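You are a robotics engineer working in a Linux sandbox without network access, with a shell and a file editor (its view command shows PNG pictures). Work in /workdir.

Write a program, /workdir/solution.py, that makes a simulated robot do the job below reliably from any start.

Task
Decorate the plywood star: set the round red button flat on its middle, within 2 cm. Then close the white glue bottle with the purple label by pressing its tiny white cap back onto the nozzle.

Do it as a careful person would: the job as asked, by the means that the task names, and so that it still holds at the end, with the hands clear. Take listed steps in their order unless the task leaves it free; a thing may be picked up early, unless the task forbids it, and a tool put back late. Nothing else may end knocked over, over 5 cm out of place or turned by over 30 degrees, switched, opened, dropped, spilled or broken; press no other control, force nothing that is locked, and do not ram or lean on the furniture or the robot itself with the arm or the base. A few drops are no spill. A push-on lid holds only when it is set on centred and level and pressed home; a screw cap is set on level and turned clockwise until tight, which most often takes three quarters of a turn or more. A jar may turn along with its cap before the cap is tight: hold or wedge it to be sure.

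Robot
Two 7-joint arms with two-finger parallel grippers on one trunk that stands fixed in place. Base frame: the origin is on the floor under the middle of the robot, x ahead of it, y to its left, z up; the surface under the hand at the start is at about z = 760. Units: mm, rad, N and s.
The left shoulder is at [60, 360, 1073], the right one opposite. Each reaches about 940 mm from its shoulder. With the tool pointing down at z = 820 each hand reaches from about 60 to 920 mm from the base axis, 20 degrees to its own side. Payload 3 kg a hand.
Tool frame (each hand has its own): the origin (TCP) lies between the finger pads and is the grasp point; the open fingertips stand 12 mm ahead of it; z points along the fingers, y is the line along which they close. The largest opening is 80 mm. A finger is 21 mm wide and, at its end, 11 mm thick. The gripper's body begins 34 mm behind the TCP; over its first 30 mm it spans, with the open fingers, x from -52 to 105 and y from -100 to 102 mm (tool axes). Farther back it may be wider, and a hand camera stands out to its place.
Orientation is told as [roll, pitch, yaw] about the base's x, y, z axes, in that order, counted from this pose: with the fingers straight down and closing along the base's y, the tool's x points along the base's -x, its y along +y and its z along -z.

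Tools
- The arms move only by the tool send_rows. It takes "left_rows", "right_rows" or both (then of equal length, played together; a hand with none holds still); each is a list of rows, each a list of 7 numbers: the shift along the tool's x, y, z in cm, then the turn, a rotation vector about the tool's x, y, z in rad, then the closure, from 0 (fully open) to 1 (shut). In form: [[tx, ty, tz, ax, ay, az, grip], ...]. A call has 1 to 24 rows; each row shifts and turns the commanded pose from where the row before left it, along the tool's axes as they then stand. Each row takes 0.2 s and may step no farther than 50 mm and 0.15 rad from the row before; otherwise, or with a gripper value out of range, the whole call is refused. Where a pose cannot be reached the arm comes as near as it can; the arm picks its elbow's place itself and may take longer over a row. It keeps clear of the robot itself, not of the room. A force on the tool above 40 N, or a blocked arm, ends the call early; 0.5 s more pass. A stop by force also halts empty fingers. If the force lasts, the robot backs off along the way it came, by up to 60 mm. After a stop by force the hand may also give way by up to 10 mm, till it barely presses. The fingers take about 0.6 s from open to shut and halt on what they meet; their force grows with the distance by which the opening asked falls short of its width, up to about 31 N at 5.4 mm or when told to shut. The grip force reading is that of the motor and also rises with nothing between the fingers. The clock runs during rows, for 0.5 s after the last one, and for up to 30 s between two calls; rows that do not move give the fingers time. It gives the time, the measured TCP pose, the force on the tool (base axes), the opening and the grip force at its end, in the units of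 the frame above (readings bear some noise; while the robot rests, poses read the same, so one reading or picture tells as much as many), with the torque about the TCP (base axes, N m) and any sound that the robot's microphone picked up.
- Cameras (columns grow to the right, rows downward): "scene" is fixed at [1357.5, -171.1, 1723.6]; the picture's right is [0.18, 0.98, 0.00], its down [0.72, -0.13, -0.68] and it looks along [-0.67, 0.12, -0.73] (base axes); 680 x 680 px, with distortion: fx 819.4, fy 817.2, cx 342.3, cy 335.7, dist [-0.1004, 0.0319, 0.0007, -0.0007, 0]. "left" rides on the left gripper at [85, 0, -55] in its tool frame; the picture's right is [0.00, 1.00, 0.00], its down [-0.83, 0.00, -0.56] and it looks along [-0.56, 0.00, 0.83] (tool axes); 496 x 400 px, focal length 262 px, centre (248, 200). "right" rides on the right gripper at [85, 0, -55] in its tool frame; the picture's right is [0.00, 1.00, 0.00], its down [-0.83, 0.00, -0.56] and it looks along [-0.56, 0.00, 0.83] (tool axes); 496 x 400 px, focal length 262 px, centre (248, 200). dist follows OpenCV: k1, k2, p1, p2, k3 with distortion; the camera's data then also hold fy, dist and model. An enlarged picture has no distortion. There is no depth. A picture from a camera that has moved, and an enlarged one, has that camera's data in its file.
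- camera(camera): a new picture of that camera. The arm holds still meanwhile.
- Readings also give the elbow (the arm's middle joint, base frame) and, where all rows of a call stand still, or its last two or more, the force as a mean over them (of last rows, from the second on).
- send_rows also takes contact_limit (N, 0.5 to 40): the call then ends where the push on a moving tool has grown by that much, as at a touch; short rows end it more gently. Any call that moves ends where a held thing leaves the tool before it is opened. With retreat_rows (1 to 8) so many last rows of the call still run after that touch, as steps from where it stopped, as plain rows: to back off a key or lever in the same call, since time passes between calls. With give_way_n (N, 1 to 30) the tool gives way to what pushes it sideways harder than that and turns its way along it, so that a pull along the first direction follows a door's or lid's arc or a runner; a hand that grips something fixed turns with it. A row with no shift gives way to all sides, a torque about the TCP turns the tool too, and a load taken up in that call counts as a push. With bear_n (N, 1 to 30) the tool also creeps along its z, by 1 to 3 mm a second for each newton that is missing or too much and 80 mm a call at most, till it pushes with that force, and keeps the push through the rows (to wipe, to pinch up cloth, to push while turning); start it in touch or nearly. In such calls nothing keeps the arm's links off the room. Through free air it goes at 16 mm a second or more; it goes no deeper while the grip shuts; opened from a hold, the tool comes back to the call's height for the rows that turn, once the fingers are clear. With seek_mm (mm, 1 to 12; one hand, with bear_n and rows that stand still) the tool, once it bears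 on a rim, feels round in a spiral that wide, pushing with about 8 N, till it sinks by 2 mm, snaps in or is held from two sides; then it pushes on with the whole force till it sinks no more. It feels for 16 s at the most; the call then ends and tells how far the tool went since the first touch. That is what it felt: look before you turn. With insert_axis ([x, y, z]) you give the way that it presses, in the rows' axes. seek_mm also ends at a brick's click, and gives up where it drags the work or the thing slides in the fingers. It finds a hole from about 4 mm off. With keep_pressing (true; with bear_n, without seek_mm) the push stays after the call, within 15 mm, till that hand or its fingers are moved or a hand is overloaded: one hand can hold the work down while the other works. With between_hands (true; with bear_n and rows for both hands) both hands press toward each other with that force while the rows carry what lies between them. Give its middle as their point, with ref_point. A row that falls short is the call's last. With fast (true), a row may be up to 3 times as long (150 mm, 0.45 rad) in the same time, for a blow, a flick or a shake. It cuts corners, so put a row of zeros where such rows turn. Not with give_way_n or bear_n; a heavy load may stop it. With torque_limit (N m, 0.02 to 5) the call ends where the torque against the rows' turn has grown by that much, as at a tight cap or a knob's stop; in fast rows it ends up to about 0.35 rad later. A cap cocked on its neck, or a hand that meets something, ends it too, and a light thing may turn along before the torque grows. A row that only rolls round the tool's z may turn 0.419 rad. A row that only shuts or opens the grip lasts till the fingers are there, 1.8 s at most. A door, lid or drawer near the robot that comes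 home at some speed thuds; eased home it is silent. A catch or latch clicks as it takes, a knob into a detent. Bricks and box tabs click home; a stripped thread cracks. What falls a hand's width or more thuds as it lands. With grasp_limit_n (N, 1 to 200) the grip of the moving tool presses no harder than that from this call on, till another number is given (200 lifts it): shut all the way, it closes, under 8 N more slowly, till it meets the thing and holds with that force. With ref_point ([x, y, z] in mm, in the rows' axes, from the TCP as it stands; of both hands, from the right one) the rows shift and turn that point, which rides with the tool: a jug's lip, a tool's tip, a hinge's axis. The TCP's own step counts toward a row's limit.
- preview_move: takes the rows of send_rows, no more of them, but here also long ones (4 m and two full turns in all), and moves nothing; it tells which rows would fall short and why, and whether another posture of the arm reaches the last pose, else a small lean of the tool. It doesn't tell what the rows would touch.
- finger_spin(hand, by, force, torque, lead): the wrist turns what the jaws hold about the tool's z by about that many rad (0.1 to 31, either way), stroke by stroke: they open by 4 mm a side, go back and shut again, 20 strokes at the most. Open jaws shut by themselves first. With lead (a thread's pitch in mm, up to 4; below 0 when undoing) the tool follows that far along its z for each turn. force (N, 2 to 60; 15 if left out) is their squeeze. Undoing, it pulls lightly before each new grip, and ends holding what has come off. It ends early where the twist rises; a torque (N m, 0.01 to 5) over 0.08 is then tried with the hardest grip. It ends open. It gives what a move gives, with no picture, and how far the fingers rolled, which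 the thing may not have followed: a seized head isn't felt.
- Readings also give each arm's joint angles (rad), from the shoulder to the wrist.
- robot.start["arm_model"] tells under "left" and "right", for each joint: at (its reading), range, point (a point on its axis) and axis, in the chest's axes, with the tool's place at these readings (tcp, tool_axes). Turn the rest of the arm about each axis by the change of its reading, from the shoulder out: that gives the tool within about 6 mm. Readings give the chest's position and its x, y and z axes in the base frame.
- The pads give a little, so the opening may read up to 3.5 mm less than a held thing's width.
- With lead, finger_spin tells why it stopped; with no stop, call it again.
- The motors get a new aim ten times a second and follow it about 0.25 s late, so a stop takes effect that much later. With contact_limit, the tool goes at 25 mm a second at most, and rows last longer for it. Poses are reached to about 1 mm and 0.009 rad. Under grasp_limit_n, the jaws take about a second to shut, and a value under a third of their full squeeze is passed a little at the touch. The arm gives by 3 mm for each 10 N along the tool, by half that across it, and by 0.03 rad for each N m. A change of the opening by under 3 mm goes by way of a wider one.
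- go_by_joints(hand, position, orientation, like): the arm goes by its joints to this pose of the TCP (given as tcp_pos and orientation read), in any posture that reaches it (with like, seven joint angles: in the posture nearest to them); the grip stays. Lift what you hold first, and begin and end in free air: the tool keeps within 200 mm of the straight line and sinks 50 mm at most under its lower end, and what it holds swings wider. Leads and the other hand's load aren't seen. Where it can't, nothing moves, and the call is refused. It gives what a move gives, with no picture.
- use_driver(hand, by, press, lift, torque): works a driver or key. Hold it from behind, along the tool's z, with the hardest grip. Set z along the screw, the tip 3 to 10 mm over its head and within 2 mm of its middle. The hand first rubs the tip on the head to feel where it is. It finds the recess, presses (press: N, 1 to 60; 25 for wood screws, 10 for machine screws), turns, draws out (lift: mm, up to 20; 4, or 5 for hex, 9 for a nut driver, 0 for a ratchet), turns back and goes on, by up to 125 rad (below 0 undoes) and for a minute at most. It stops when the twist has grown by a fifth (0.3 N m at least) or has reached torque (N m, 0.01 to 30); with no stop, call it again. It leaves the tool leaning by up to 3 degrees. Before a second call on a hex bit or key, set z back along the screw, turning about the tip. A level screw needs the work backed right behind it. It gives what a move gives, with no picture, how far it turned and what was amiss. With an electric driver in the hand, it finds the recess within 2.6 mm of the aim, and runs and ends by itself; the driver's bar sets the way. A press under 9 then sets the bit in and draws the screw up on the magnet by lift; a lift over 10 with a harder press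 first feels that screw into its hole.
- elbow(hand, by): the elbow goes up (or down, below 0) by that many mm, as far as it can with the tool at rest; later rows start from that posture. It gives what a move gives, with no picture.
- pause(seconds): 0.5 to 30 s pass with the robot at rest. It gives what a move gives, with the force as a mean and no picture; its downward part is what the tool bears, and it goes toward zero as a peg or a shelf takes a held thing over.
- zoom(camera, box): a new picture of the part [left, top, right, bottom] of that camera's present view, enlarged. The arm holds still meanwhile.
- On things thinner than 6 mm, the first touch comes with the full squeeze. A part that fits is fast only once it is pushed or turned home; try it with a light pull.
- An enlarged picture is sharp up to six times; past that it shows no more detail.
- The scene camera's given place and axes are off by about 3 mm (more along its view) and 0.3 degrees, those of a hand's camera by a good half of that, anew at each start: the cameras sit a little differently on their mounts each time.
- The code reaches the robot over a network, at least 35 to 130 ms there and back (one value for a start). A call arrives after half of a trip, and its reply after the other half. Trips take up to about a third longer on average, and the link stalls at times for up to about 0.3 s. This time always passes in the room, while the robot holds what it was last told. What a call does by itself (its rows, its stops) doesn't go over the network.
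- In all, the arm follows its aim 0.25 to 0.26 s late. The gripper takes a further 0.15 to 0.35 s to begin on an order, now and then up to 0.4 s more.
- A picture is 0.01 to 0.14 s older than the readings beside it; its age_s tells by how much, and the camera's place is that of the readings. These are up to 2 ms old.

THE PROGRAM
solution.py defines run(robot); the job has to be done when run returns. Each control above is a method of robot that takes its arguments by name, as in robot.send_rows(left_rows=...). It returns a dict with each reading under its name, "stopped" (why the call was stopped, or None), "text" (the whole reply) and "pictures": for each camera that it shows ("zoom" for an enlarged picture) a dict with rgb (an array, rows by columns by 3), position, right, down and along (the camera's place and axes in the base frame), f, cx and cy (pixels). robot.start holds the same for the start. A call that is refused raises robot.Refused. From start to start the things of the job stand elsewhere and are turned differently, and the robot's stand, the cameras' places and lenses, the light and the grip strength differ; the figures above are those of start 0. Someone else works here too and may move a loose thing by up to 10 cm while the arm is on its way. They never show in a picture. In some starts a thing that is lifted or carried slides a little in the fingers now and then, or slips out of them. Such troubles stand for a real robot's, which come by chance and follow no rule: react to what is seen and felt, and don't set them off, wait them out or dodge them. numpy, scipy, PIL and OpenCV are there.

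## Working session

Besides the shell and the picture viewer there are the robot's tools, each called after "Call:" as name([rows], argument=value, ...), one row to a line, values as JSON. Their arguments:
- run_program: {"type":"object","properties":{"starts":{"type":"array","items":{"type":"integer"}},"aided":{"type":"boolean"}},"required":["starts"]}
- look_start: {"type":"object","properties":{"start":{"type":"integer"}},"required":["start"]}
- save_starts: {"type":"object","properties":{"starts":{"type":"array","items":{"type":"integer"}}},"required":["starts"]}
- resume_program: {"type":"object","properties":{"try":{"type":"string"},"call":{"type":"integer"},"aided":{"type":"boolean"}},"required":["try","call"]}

Start 0 reads:
clock: 0.0
left_tcp_pos: [555.2, 224.3, 1019.6]
left_orientation: [0.0, 0.0, 0.0]
left_ft_force: [0.6, -0.3, 0.2]
left_ft_torque: [0.0, 0.01, 0.0]
left_grip_width: 79.9
left_grip_force: 0.0
left_joint angles: [0.178, -0.042, 0.089, 2.258, 0.005, 0.923, 0.264]
left_elbow: [128.9, 340.1, 1393.7]
right_tcp_pos: [569.3, -240.0, 1116.3]
right_orientation: [0.0, 0.0, 0.0]
right_ft_force: [0.4, -0.4, -1.2]
right_ft_torque: [-0.03, 0.0, -0.02]
right_grip_width: 79.7
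right_grip_force: 0.0
right_joint angles: [0.147, -0.105, 0.084, 2.072, 0.009, 1.173, 0.225]
right_elbow: [106.9, -343.2, 1395.6]
chest position: [-0.1, 0.1, 1073.0]
chest axes: [[1.0, -0.0002, 0.0], [0.0002, 1.0, 0.0], [0.0, 0.0, 1.0]]
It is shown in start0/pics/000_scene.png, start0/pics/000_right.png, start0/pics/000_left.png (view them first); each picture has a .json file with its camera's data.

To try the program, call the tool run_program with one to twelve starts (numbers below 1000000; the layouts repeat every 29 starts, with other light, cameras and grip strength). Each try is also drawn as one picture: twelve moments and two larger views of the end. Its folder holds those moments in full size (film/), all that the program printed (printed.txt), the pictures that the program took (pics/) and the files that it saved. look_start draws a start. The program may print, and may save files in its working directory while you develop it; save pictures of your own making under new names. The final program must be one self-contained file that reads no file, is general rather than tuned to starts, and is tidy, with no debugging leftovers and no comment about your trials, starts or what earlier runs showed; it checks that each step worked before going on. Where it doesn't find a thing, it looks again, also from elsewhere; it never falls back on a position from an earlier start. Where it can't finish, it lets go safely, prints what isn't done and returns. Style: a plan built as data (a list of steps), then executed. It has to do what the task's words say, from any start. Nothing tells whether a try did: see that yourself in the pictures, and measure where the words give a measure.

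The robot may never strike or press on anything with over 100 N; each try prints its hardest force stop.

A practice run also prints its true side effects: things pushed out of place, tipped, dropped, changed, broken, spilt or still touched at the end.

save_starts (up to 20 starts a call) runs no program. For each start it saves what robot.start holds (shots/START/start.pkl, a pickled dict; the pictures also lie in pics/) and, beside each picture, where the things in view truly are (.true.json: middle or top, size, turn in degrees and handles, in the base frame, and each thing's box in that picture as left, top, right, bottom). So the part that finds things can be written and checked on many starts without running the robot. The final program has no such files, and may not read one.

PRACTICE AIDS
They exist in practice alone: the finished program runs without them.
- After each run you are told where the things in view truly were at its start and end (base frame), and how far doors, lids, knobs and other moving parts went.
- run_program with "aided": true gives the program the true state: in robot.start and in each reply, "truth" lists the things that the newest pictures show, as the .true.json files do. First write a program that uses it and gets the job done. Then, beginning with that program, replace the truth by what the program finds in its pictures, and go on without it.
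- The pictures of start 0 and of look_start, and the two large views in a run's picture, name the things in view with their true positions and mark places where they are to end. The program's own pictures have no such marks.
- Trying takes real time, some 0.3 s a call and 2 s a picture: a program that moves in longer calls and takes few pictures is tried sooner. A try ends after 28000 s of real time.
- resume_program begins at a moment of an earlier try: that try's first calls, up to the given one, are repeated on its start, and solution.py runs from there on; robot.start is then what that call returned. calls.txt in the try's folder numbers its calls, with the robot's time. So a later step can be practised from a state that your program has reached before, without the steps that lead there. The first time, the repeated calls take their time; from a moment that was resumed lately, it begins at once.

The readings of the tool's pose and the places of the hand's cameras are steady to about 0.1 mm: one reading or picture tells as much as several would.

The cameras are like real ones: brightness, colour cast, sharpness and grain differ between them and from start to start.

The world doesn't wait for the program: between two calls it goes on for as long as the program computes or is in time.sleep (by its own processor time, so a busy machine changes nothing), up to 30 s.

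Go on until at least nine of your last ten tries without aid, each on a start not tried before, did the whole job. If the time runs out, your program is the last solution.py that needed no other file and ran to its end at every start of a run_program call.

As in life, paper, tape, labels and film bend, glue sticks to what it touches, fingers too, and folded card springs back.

```bash
cd /workdir; ls -laR . | head -50; cat start0/pics/*.json; nproc; python3 -c "import cv2, scipy, numpy; print(cv2.__version__, scipy.__version__, numpy.__version__)"
```

```text
.:
total 16
drwxr-xr-x  4 agent agent 4096 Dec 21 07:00 .
drwxr-xr-x 22 root  root  4096 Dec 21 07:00 ..
drwxr-xr-x  2 agent agent 4096 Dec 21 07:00 pics
drwxr-xr-x  3 agent agent 4096 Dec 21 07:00 start0

./pics:
total 8
drwxr-xr-x 2 agent agent 4096 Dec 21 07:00 .
drwxr-xr-x 4 agent agent 4096 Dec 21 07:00 ..

./start0:
total 12
drwxr-xr-x 3 agent agent 4096 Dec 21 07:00 .
drwxr-xr-x 4 agent agent 4096 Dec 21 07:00 ..
drwxr-xr-x 2 agent agent 4096 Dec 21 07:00 pics

./start0/pics:
total 1196
drwxr-xr-x 2 agent agent   4096 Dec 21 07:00 .
drwxr-xr-x 3 agent agent   4096 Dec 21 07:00 ..
-rw-r--r-- 1 agent agent    194 Jan  1  1970 000_left.json
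-rw-r--r-- 1 agent agent 290137 Jan  1  1970 000_left.png
-rw-r--r-- 1 agent agent    194 Jan  1  1970 000_right.json
-rw-r--r-- 1 agent agent 275182 Jan  1  1970 000_right.png
-rw-r--r-- 1 agent agent    276 Jan  1  1970 000_scene.json
-rw-r--r-- 1 agent agent 633002 Jan  1  1970 000_scene.png
{"position": [470.4, 224.4, 1074.6], "right": [-0.0007, 1.0, -0.0002], "down": [0.8263, 0.0007, 0.5632], "along": [0.5632, 0.0002, -0.8263], "f": 262.3, "cx": 248.0, "cy": 200.0, "age_s": 0.087}{"position": [485.0, -239.7, 1170.7], "right": [-0.0007, 1.0, 0.0001], "down": [0.8265, 0.0005, 0.5629], "along": [0.5629, 0.0005, -0.8265], "f": 262.3, "cx": 248.0, "cy": 200.0, "age_s": 0.095}{"position": [1357.5, -171.1, 1723.6], "right": [0.1826, 0.9832, 0.0], "down": [0.7198, -0.1337, -0.6812], "along": [-0.6697, 0.1244, -0.7321], "f": 819.4, "cx": 342.3, "cy": 335.7, "fy": 817.2, "dist": [-0.1004, 0.0319, 0.0007, -0.0007, 0], "model": "radial", "age_s": 0.094}2
4.12.0 1.16.1 2.3.5
```

View /workdir/start0/pics/000_scene.png

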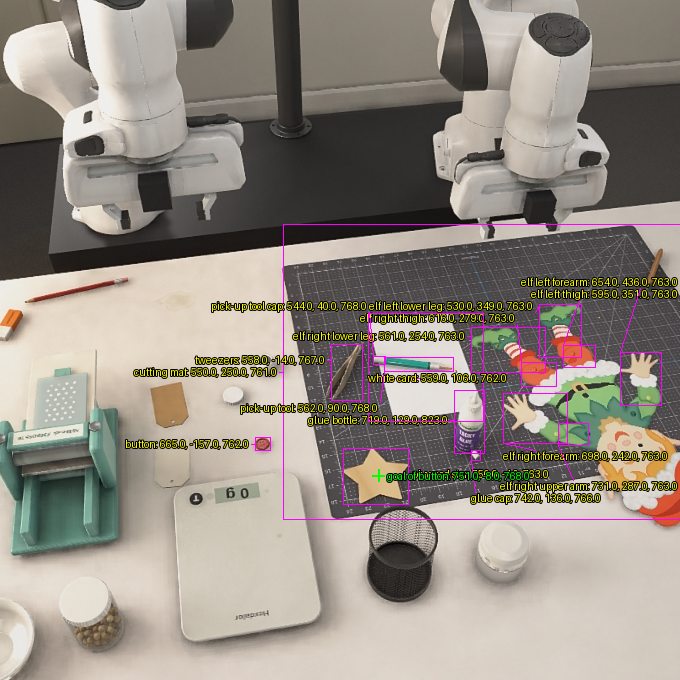

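View /workdir/start0/pics/000_right.png

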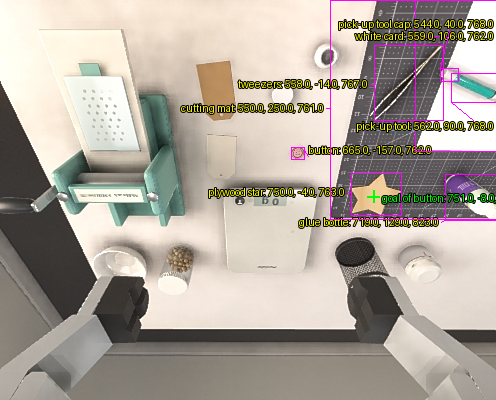

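View /workdir/start0/pics/000_left.png

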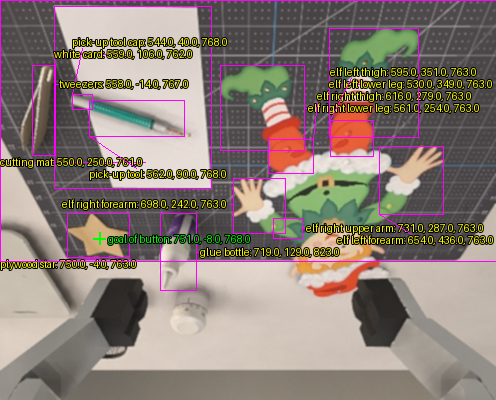

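Call:
save_starts(starts=[0,1,2,3,4,5,6,7,8,9,10,11,12,13,14])

```text
shots/0: start.pkl, pics/000_scene.true.json, pics/000_right.true.json, pics/000_left.true.json
shots/1: start.pkl, pics/000_scene.true.json, pics/000_right.true.json, pics/000_left.true.json
shots/2: start.pkl, pics/000_scene.true.json, pics/000_right.true.json, pics/000_left.true.json
shots/3: start.pkl, pics/000_scene.true.json, pics/000_right.true.json, pics/000_left.true.json
shots/4: start.pkl, pics/000_scene.true.json, pics/000_right.true.json, pics/000_left.true.json
shots/5: start.pkl, pics/000_scene.true.json, pics/000_right.true.json, pics/000_left.true.json
shots/6: start.pkl, pics/000_scene.true.json, pics/000_right.true.json, pics/000_left.true.json
shots/7: start.pkl, pics/000_scene.true.json, pics/000_right.true.json, pics/000_left.true.json
shots/8: start.pkl, pics/000_scene.true.json, pics/000_right.true.json, pics/000_left.true.json
shots/9: start.pkl, pics/000_scene.true.json, pics/000_right.true.json, pics/000_left.true.json
shots/10: start.pkl, pics/000_scene.true.json, pics/000_right.true.json, pics/000_left.true.json
shots/11: start.pkl, pics/000_scene.true.json, pics/000_right.true.json, pics/000_left.true.json
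shots/12: start.pkl, pics/000_scene.true.json, pics/000_right.true.json, pics/000_left.true.json
shots/13: start.pkl, pics/000_scene.true.json, pics/000_right.true.json, pics/000_left.true.json
shots/14: start.pkl, pics/000_scene.true.json, pics/000_right.true.json, pics/000_left.true.json
```

```bash
cd /workdir; ls shots/0 shots/0/pics; cat shots/0/pics/000_scene.true.json; python3 -c "
import pickle
d=pickle.load(open('shots/0/start.pkl','rb'))
for k,v in d.items():
    if k!='pictures': print(k, v)
for k,v in d['pictures'].items(): print(k, {a:(b if a!='rgb' else b.shape) for a,b in v.items()})
"
```

```text
shots/0:
pics
start.pkl

shots/0/pics:
000_left.json
000_left.png
000_left.true.json
000_right.json
000_right.png
000_right.true.json
000_scene.json
000_scene.png
000_scene.true.json
{"time_s": 0.0, "things": [{"name": "button", "centre": [665.0, -157.0, 762.0], "size": [22.0, 21.0, 4.0], "yaw": 100.0, "tilt": 0, "foot_top_z": [760.0, 764.0], "box": [255, 437, 270, 450]}, {"name": "plywood star", "centre": [750.0, -4.0, 763.0], "size": [92.0, 87.0, 3.0], "yaw": 14.0, "tilt": 0, "foot_top_z": [762.0, 765.0], "box": [343, 448, 408, 504]}, {"name": "glue bottle", "centre": [719.0, 129.0, 823.0], "size": [34.0, 34.0, 122.0], "yaw": 60.0, "tilt": 0, "foot_top_z": [762.0, 884.0], "box": [454, 390, 484, 453]}, {"name": "elf right lower leg", "centre": [561.0, 254.0, 763.0], "handles": [[523.0, 228.0, 763.0]], "moves": "turns", "axis": [0.0, 0.0, 1.0], "pivot": [603.0, 273.0, 763.0], "now": 0.0, "shut_open": [0.0, 45.0], "box": [471, 327, 545, 372]}, {"name": "cutting mat", "centre": [550.0, 250.0, 761.0], "size": [660.0, 508.0, 2.0], "yaw": -90.0, "tilt": 0, "foot_top_z": [760.0, 762.0], "box": [283, 224, 693, 519]}, {"name": "elf right thigh", "centre": [616.0, 279.0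, 763.0], "handles": [[603.0, 273.0, 765.0]], "moves": "turns", "axis": [0.0, 0.0, 1.0], "pivot": [636.0, 293.0, 763.0], "now": 0.0, "shut_open": [0.0, 40.0], "box": [521, 362, 556, 386]}, {"name": "white card", "centre": [559.0, 106.0, 762.0], "corners": [[659.0, 37.0, 762.0], [661.0, 173.0, 762.0], [459.0, 175.0, 762.0], [458.0, 39.0, 762.0]], "top_z": 762.0, "box": [368, 313, 483, 421]}, {"name": "pick-up tool", "centre": [562.0, 90.0, 768.0], "size": [12.0, 12.0, 119.0], "yaw": -20.0, "tilt": 90, "foot_top_z": [760.0, 777.0], "box": [384, 357, 453, 371]}, {"name": "elf left lower leg", "centre": [530.0, 349.0, 763.0], "handles": [[491.0, 358.0, 763.0]], "moves": "turns", "axis": [0.0, 0.0, 1.0], "pivot": [582.0, 345.0, 763.0], "now": -0.0, "shut_open": [0.0, -45.0], "box": [539, 304, 581, 357]}, {"name": "elf left thigh", "centre": [595.0, 351.0, 763.0], "handles": [[582.0, 345.0, 765.0]], "moves": "turns", "axis": [0.0, 0.0, 1.0], "pivot": [620.0, 351.0, 763.0], "now": -0.0, "shut_open": [0.0, -40.0], "box": [563, 345, 595, 367]}, {"name": "elf right forearm", "centre": [698.0, 242.0, 763.0], "handles": [[684.0, 231.0, 763.0]], "moves": "turns", "axis": [0.0, 0.0, 1.0], "pivot": [728.0, 264.0, 763.0], "now": 0.0, "shut_open": [0.0, 80.0], "box": [503, 393, 567, 443]}, {"name": "pick-up tool cap", "centre": [544.0, 40.0, 768.0], "size": [12.0, 12.0, 18.0], "yaw": -20.0, "tilt": 90, "foot_top_z": [760.0, 777.0], "box": [373, 356, 385, 364]}, {"name": "elf right upper arm", "centre": [731.0, 287.0, 763.0], "handles": [[732.0, 286.0, 763.0]], "moves": "turns", "axis": [0.0, 0.0, 1.0], "pivot": [736.0, 308.0, 763.0], "now": 0.0, "shut_open": [0.0, 60.0], "box": [558, 423, 588, 445]}, {"name": "glue cap", "centre": [742.0, 136.0, 766.0], "size": [9.0, 9.0, 11.0], "yaw": -70.0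, "tilt": 90, "foot_top_z": [762.0, 771.0], "box": [471, 450, 480, 460]}, {"name": "tweezers", "centre": [558.0, -14.0, 767.0], "size": [118.0, 13.0, 10.0], "yaw": -35.0, "tilt": 0, "foot_top_z": [762.0, 772.0], "box": [331, 344, 362, 400]}, {"name": "elf left forearm", "centre": [654.0, 436.0, 763.0], "handles": [[635.0, 438.0, 763.0]], "moves": "turns", "axis": [0.0, 0.0, 1.0], "pivot": [690.0, 427.0, 763.0], "now": -0.0, "shut_open": [0.0, -80.0], "box": [620, 352, 661, 405]}]}stopped None
text clock: 0.0
left_tcp_pos: [555.2, 224.3, 1019.6]
left_orientation: [0.0, 0.0, 0.0]
left_ft_force: [0.6, -0.3, 0.2]
left_ft_torque: [0.0, 0.01, 0.0]
left_grip_width: 79.9
left_grip_force: 0.0
left_joint angles: [0.178, -0.042, 0.089, 2.258, 0.005, 0.923, 0.264]
left_elbow: [128.9, 340.1, 1393.7]
right_tcp_pos: [569.3, -240.0, 1116.3]
right_orientation: [0.0, 0.0, 0.0]
right_ft_force: [0.4, -0.4, -1.2]
right_ft_torque: [-0.03, 0.0, -0.02]
right_grip_width: 79.7
right_grip_force: 0.0
right_joint angles: [0.147, -0.105, 0.084, 2.072, 0.009, 1.173, 0.225]
right_elbow: [106.9, -343.2, 1395.6]
chest position: [-0.1, 0.1, 1073.0]
chest axes: [[1.0, -0.0002, 0.0], [0.0002, 1.0, 0.0], [0.0, 0.0, 1.0]]
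clock 0.0
left_tcp_pos [555.2, 224.3, 1019.6]
left_orientation [0.0, 0.0, 0.0]
left_ft_force [0.6, -0.3, 0.2]
left_ft_torque [0.0, 0.01, 0.0]
left_grip_width 79.9
left_grip_force 0.0
left_joint angles [0.178, -0.042, 0.089, 2.258, 0.005, 0.923, 0.264]
left_elbow [128.9, 340.1, 1393.7]
right_tcp_pos [569.3, -240.0, 1116.3]
right_orientation [0.0, 0.0, 0.0]
right_ft_force [0.4, -0.4, -1.2]
right_ft_torque [-0.03, 0.0, -0.02]
right_grip_width 79.7
right_grip_force 0.0
right_joint angles [0.147, -0.105, 0.084, 2.072, 0.009, 1.173, 0.225]
right_elbow [106.9, -343.2, 1395.6]
chest position [-0.1, 0.1, 1073.0]
chest axes [[1.0, -0.0002, 0.0], [0.0002, 1.0, 0.0], [0.0, 0.0, 1.0]]
arm_model {'left': {'at': [0.17802, -0.04154, 0.08866, 2.25898, 0.00454, 0.92398, 0.26372], 'range': [[-2.86234, 2.86234], [-1.72788, 1.72788], [-2.86234, 2.86234], [0.10472, 3.03687], [-2.86234, 2.86234], [-0.57596, 3.12414], [-3.64774, 2.07694]], 'point': [[60.0, 360.0, 0.0], [60.0, 360.0, 0.0], [47.1, 362.3, 315.7], [126.6, 340.6, 319.1], [470.3, 247.3, 153.6], [470.3, 247.3, 153.6], [555.3, 224.4, 46.6]], 'axis': [[0.0, 0.0, -1.0], [0.1771, 0.9842, 0.0], [0.0408, -0.0074, -0.9991], [0.2635, 0.9647, 0.0037], [-0.7704, 0.2082, 0.6026], [0.2609, 0.9654, 0.0], [0.0, 0.0, 1.0]], 'slides': [False, False, False, False, False, False, False], 'tcp': [555.3, 224.4, -53.4], 'tool_axes': [[-1.0, 0.0002, 0.0], [0.0002, 1.0, 0.0], [0.0, 0.0, -1.0]]}, 'right': {'at': [0.14573, -0.1042, 0.08308, 2.07188, 0.00942, 1.17356, 0.22515], 'range': [[-2.86234, 2.86234], [-1.72788, 1.72788], [-2.86234, 2.86234], [0.10472, 3.03687], [-2.86234, 2.86234], [-0.57596, 3.12414], [-3.64774, 2.07694]], 'point': [[60.0, -360.0, 0.0], [60.0, -360.0, 0.0], [27.5, -364.8, 314.3], [107.4, -346.1, 322.8], [483.5, -259.3, 250.3], [483.5,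 -259.3, 250.3], [569.3, -239.7, 143.3]], 'axis': [[0.0, 0.0, 1.0], [-0.1453, 0.9894, 0.0], [-0.1029, -0.0151, 0.9946], [-0.2265, 0.974, -0.0086], [0.8989, 0.2056, -0.3869], [-0.223, 0.9748, 0.0], [0.0, 0.0, -1.0]], 'slides': [False, False, False, False, False, False, False], 'tcp': [569.3, -239.7, 43.3], 'tool_axes': [[-1.0, 0.0003, 0.0], [0.0003, 1.0, 0.0], [0.0, 0.0, -1.0]]}}
scene {'position': array([1357.5, -171.1, 1723.6]), 'right': array([0.1826, 0.9832, 0.    ]), 'down': array([ 0.7198, -0.1337, -0.6812]), 'along': array([-0.6697,  0.1244, -0.7321]), 'f': 819.4, 'cx': 342.3, 'cy': 335.7, 'fy': 817.2, 'dist': array([-0.1004,  0.0319,  0.0007, -0.0007,  0.    ]), 'model': 'radial', 'age_s': 0.094, 'rgb': (680, 680, 3)}
right {'position': array([ 485. , -239.7, 1170.7]), 'right': array([-7.e-04,  1.e+00,  1.e-04]), 'down': array([8.265e-01, 5.000e-04, 5.629e-01]), 'along': array([ 5.629e-01,  5.000e-04, -8.265e-01]), 'f': 262.3, 'cx': 248.0, 'cy': 200.0, 'age_s': 0.095, 'rgb': (400, 496, 3)}
left {'position': array([ 470.4,  224.4, 1074.6]), 'right': array([-7.e-04,  1.e+00, -2.e-04]), 'down': array([8.263e-01, 7.000e-04, 5.632e-01]), 'along': array([ 5.632e-01,  2.000e-04, -8.263e-01]), 'f': 262.3, 'cx': 248.0, 'cy': 200.0, 'age_s': 0.087, 'rgb': (400, 496, 3)}
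```

Call:
save_starts(starts=[15,16,17,18,19,20,21,22,23,24,25,26,27,28])

```text
shots/15: start.pkl, pics/000_scene.true.json, pics/000_right.true.json, pics/000_left.true.json
shots/16: start.pkl, pics/000_scene.true.json, pics/000_right.true.json, pics/000_left.true.json
shots/17: start.pkl, pics/000_scene.true.json, pics/000_right.true.json, pics/000_left.true.json
shots/18: start.pkl, pics/000_scene.true.json, pics/000_right.true.json, pics/000_left.true.json
shots/19: start.pkl, pics/000_scene.true.json, pics/000_right.true.json, pics/000_left.true.json
shots/20: start.pkl, pics/000_scene.true.json, pics/000_right.true.json, pics/000_left.true.json
shots/21: start.pkl, pics/000_scene.true.json, pics/000_right.true.json, pics/000_left.true.json
shots/22: start.pkl, pics/000_scene.true.json, pics/000_right.true.json, pics/000_left.true.json
shots/23: start.pkl, pics/000_scene.true.json, pics/000_right.true.json, pics/000_left.true.json
shots/24: start.pkl, pics/000_scene.true.json, pics/000_right.true.json, pics/000_left.true.json
shots/25: start.pkl, pics/000_scene.true.json, pics/000_right.true.json, pics/000_left.true.json
shots/26: start.pkl, pics/000_scene.true.json, pics/000_right.true.json, pics/000_left.true.json
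shots/27: start.pkl, pics/000_scene.true.json, pics/000_right.true.json, pics/000_left.true.json
shots/28: start.pkl, pics/000_scene.true.json, pics/000_right.true.json, pics/000_left.true.json
```

```bash
cd /workdir; python3 -c "
import json,glob,pickle
for s in range(15):
    T={}
    for c in ['scene','left','right']:
        for t in json.load(open(f'shots/{s}/pics/000_{c}.true.json'))['things']: T.setdefault(t['name'],t)
    d=pickle.load(open(f'shots/{s}/start.pkl','rb'))
    print(s, d['left_tcp_pos'], d['right_tcp_pos'], d['chest position'], d['pictures']['scene']['position'])
    for n in ['button','plywood star','glue bottle','glue cap','cutting mat']:
        t=T.get(n)
        print('   ',n, t and (t['centre'],t['size'],t['yaw'],t['tilt'],t['foot_top_z']))
    print('   ',[n for n in T if not n.startswith('elf')])
"
python3 -c "
from PIL import Image
for k in range(0,15,4):
    W=Image.new('RGB',(1360,1360))
    for i in range(4):
        try: W.paste(Image.open(f'shots/{k+i}/pics/000_scene.png'),(680*(i%2),680*(i//2)))
        except Exception as e: pass
    W.save(f'/tmp/m{k}.png')
"
```

```text
0 [555.2, 224.3, 1019.6] [569.3, -240.0, 1116.3] [-0.1, 0.1, 1073.0] [1357.5 -171.1 1723.6]
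    button ([665.0, -157.0, 762.0], [22.0, 21.0, 4.0], 100.0, 0, [760.0, 764.0])
    plywood star ([750.0, -4.0, 763.0], [92.0, 87.0, 3.0], 14.0, 0, [762.0, 765.0])
    glue bottle ([719.0, 129.0, 823.0], [34.0, 34.0, 122.0], 60.0, 0, [762.0, 884.0])
    glue cap ([742.0, 136.0, 766.0], [9.0, 9.0, 11.0], -70.0, 90, [762.0, 771.0])
    cutting mat ([550.0, 250.0, 761.0], [660.0, 508.0, 2.0], -90.0, 0, [760.0, 762.0])
    ['button', 'plywood star', 'glue bottle', 'cutting mat', 'white card', 'pick-up tool', 'pick-up tool cap', 'glue cap', 'tweezers']
1 [603.0, 246.5, 1077.1] [579.4, -234.2, 1047.2] [0.1, -0.0, 1073.0] [1209.3   23.  1370.1]
    button ([660.0, -201.0, 762.0], [22.0, 21.0, 4.0], -124.0, 0, [760.0, 764.0])
    plywood star ([708.0, -23.0, 763.0], [92.0, 87.0, 3.0], -111.0, 0, [762.0, 765.0])
    glue bottle ([719.0, 129.0, 823.0], [34.0, 34.0, 122.0], 60.0, 0, [762.0, 884.0])
    glue cap None
    cutting mat ([550.0, 250.0, 761.0], [660.0, 508.0, 2.0], -90.0, 0, [760.0, 762.0])
    ['button', 'plywood star', 'glue bottle', 'stud pot lid', 'gift tag', 'embossing folder', 'stud pot', 'press bed', 'press crank', 'postal scale tare button', 'cutting mat']
2 [616.1, 298.8, 1115.6] [612.2, -193.3, 1074.5] [0.1, -0.1, 1072.9] [1052.   432.9 1401.7]
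    button ([601.0, -241.0, 762.0], [22.0, 21.0, 4.0], -135.0, 0, [760.0, 764.0])
    plywood star ([705.0, -26.0, 763.0], [92.0, 87.0, 3.0], 13.0, 0, [762.0, 765.0])
    glue bottle ([669.0, 129.0, 823.0], [34.0, 34.0, 122.0], 60.0, 0, [762.0, 884.0])
    glue cap None
    cutting mat None
    ['button', 'plywood star', 'glue bottle', 'postal scale tare button', 'stud pot lid', 'gift tag', 'stud pot', 'press crank', 'postal scale', 'embossing folder', 'press bed']
3 [527.8, 299.3, 1122.0] [492.2, -189.7, 1095.3] [0.1, 0.0, 1073.2] [1054.2  429.7 1444.2]
    button ([459.0, -170.0, 762.0], [22.0, 21.0, 4.0], -125.0, 0, [760.0, 764.0])
    plywood star ([751.0, -7.0, 763.0], [92.0, 87.0, 3.0], -94.0, 0, [762.0, 765.0])
    glue bottle ([719.0, 129.0, 823.0], [34.0, 34.0, 122.0], 60.0, 0, [762.0, 884.0])
    glue cap None
    cutting mat ([550.0, 250.0, 761.0], [660.0, 508.0, 2.0], -90.0, 0, [760.0, 762.0])
    ['button', 'plywood star', 'glue bottle', 'stud pot', 'stud pot lid', 'gift tag', 'cutting mat', 'tweezers leaf', 'embossing folder', 'tweezers', 'press bed']
4 [570.9, 245.0, 1075.0] [623.2, -204.8, 1113.8] [-0.0, 0.1, 1073.0] [1320.7  521.  1551.8]
    button ([653.0, -143.0, 762.0], [22.0, 21.0, 4.0], -36.0, 0, [760.0, 764.0])
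    plywood star ([679.0, -33.0, 763.0], [92.0, 87.0, 3.0], 90.0, 0, [762.0, 765.0])
    glue bottle ([719.0, 129.0, 823.0], [34.0, 34.0, 122.0], 60.0, 0, [762.0, 884.0])
    glue cap None
    cutting mat ([550.0, 250.0, 761.0], [660.0, 508.0, 2.0], -90.0, 0, [760.0, 762.0])
    ['button', 'plywood star', 'glue bottle', 'cutting mat', 'white card', 'pick-up tool', 'stud pot lid', 'postal scale tare button', 'gift tag']
5 [558.5, 276.2, 1044.6] [559.4, -148.7, 1017.8] [0.0, 0.0, 1073.1] [1324.7 -595.8 1504.5]
    button ([589.0, -145.0, 762.0], [22.0, 21.0, 4.0], -37.0, 0, [760.0, 764.0])
    plywood star ([766.0, -43.0, 763.0], [92.0, 87.0, 3.0], -100.0, 0, [762.0, 765.0])
    glue bottle ([719.0, 129.0, 823.0], [34.0, 34.0, 122.0], 60.0, 0, [762.0, 884.0])
    glue cap None
    cutting mat ([550.0, 250.0, 761.0], [660.0, 508.0, 2.0], -90.0, 0, [760.0, 762.0])
    ['button', 'plywood star', 'glue bottle', 'stud pot', 'stud pot lid', 'tweezers leaf', 'cutting mat', 'tweezers', 'gift tag', 'pick-up tool cap']
6 [505.8, 256.3, 1047.7] [503.7, -232.7, 1046.6] [0.1, 0.0, 1073.1] [1129.4 -225.4 1372.4]
    button ([486.0, -197.0, 762.0], [22.0, 21.0, 4.0], 62.0, 0, [760.0, 764.0])
    plywood star ([716.0, -39.0, 763.0], [92.0, 87.0, 3.0], 81.0, 0, [762.0, 765.0])
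    glue bottle ([669.0, 129.0, 823.0], [34.0, 34.0, 122.0], 60.0, 0, [762.0, 884.0])
    glue cap None
    cutting mat ([500.0, 250.0, 761.0], [660.0, 508.0, 2.0], -90.0, 0, [760.0, 762.0])
    ['button', 'plywood star', 'glue bottle', 'stud pot lid', 'cutting mat', 'gift tag', 'stud pot', 'embossing folder', 'press bed', 'white card']
7 [551.9, 236.8, 1034.7] [595.9, -137.9, 1108.2] [-0.0, -0.0, 1073.1] [1339.1 -226.6 1658.9]
    button ([542.0, -136.0, 762.0], [22.0, 21.0, 4.0], 27.0, 0, [760.0, 764.0])
    plywood star ([712.0, -6.0, 763.0], [92.0, 87.0, 3.0], -5.0, 0, [762.0, 765.0])
    glue bottle ([669.0, 129.0, 823.0], [34.0, 34.0, 122.0], 60.0, 0, [762.0, 884.0])
    glue cap ([692.0, 136.0, 766.0], [9.0, 9.0, 11.0], -70.0, 90, [762.0, 771.0])
    cutting mat ([500.0, 250.0, 761.0], [660.0, 508.0, 2.0], -90.0, 0, [760.0, 762.0])
    ['button', 'plywood star', 'glue bottle', 'cutting mat', 'white card', 'pick-up tool', 'glue cap', 'pick-up tool cap', 'paper elf']
8 [455.6, 280.5, 1098.8] [540.3, -250.6, 1107.6] [-0.1, 0.1, 1073.0] [1058.5  517.9 1361.5]
    button ([522.0, -145.0, 762.0], [22.0, 21.0, 4.0], -131.0, 0, [760.0, 764.0])
    plywood star ([807.0, -24.0, 763.0], [92.0, 87.0, 3.0], 32.0, 0, [762.0, 765.0])
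    glue bottle ([769.0, 129.0, 823.0], [34.0, 34.0, 122.0], 60.0, 0, [762.0, 884.0])
    glue cap None
    cutting mat ([600.0, 250.0, 761.0], [660.0, 508.0, 2.0], -90.0, 0, [760.0, 762.0])
    ['button', 'plywood star', 'glue bottle', 'embossing folder', 'stud pot lid', 'gift tag', 'press bed', 'stud pot', 'cutting mat', 'press crank', 'embossing press']
9 [543.4, 224.8, 1098.3] [586.3, -206.6, 1100.1] [-0.1, -0.1, 1073.1] [1247.9 -294.4 1306.2]
    button ([739.0, -206.0, 762.0], [22.0, 21.0, 4.0], -102.0, 0, [760.0, 764.0])
    plywood star ([772.0, -37.0, 763.0], [92.0, 87.0, 3.0], -81.0, 0, [762.0, 765.0])
    glue bottle ([769.0, 129.0, 823.0], [34.0, 34.0, 122.0], 60.0, 0, [762.0, 884.0])
    glue cap None
    cutting mat ([600.0, 250.0, 761.0], [660.0, 508.0, 2.0], -90.0, 0, [760.0, 762.0])
    ['button', 'plywood star', 'glue bottle', 'stud pot lid', 'stud pot', 'cutting mat', 'gift tag', 'embossing folder', 'white card', 'pick-up tool', 'press bed']
10 [644.3, 227.1, 1025.4] [583.2, -310.4, 1059.5] [-0.1, -0.0, 1073.0] [1103.9  244.1 1386.4]
    button ([540.0, -229.0, 762.0], [22.0, 21.0, 4.0], 157.0, 0, [760.0, 764.0])
    plywood star ([728.0, -66.0, 763.0], [92.0, 87.0, 3.0], 63.0, 0, [762.0, 765.0])
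    glue bottle ([719.0, 79.0, 823.0], [34.0, 34.0, 122.0], 60.0, 0, [762.0, 884.0])
    glue cap None
    cutting mat ([550.0, 200.0, 761.0], [660.0, 508.0, 2.0], -90.0, 0, [760.0, 762.0])
    ['button', 'plywood star', 'glue bottle', 'cutting mat', 'embossing folder', 'press bed', 'paper elf', 'gift tag', 'press crank']
11 [554.2, 336.0, 1052.2] [528.9, -187.3, 1094.7] [-0.0, -0.0, 1073.0] [1090.1    8.6 1603.5]
    button ([689.0, -237.0, 762.0], [22.0, 21.0, 4.0], -98.0, 0, [760.0, 764.0])
    plywood star ([754.0, 25.0, 763.0], [92.0, 87.0, 3.0], 156.0, 0, [762.0, 765.0])
    glue bottle ([719.0, 129.0, 823.0], [34.0, 34.0, 122.0], 60.0, 0, [762.0, 884.0])
    glue cap None
    cutting mat ([550.0, 250.0, 761.0], [660.0, 508.0, 2.0], -90.0, 0, [760.0, 762.0])
    ['button', 'plywood star', 'glue bottle', 'cutting mat', 'stud pot', 'stud pot lid', 'gift tag', 'paper elf']
12 [490.4, 196.2, 1104.3] [596.2, -221.7, 1094.1] [0.1, -0.0, 1072.9] [ 936.3  311.3 1537.3]
    button ([673.0, -150.0, 762.0], [22.0, 21.0, 4.0], -159.0, 0, [760.0, 764.0])
    plywood star ([758.0, -11.0, 763.0], [92.0, 87.0, 3.0], -50.0, 0, [762.0, 765.0])
    glue bottle ([719.0, 129.0, 823.0], [34.0, 34.0, 122.0], 60.0, 0, [762.0, 884.0])
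    glue cap None
    cutting mat ([550.0, 250.0, 761.0], [660.0, 508.0, 2.0], -90.0, 0, [760.0, 762.0])
    ['button', 'plywood star', 'glue bottle', 'stud pot lid', 'gift tag', 'embossing folder', 'stud pot', 'press bed', 'press crank', 'postal scale tare button', 'cutting mat', 'pick-up tool', 'white card']
13 [528.9, 264.4, 1021.8] [541.6, -177.2, 1026.9] [-0.1, 0.1, 1072.9] [1106.3 -176.2 1487.5]
    button ([460.0, -251.0, 762.0], [22.0, 21.0, 4.0], -170.0, 0, [760.0, 764.0])
    plywood star ([722.0, 2.0, 763.0], [92.0, 87.0, 3.0], 72.0, 0, [762.0, 765.0])
    glue bottle ([719.0, 129.0, 823.0], [34.0, 34.0, 122.0], 60.0, 0, [762.0, 884.0])
    glue cap None
    cutting mat ([550.0, 250.0, 761.0], [660.0, 508.0, 2.0], -90.0, 0, [760.0, 762.0])
    ['button', 'plywood star', 'glue bottle', 'cutting mat', 'stud pot', 'stud pot lid', 'gift tag', 'tweezers leaf', 'white card', 'pick-up tool', 'tweezers']
14 [584.1, 251.8, 1022.4] [558.3, -299.8, 1018.1] [-0.1, 0.2, 1073.0] [1147.8  244.2 1408.5]
    button ([634.0, -273.0, 762.0], [22.0, 21.0, 4.0], 8.0, 0, [760.0, 764.0])
    plywood star ([735.0, -94.0, 763.0], [92.0, 87.0, 3.0], -5.0, 0, [762.0, 765.0])
    glue bottle ([719.0, 79.0, 823.0], [34.0, 34.0, 122.0], 60.0, 0, [762.0, 884.0])
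    glue cap None
    cutting mat ([550.0, 200.0, 761.0], [660.0, 508.0, 2.0], -90.0, 0, [760.0, 762.0])
    ['button', 'plywood star', 'glue bottle', 'gift tag', 'stud pot lid', 'embossing folder', 'cutting mat', 'press bed', 'stud pot', 'press crank']
```

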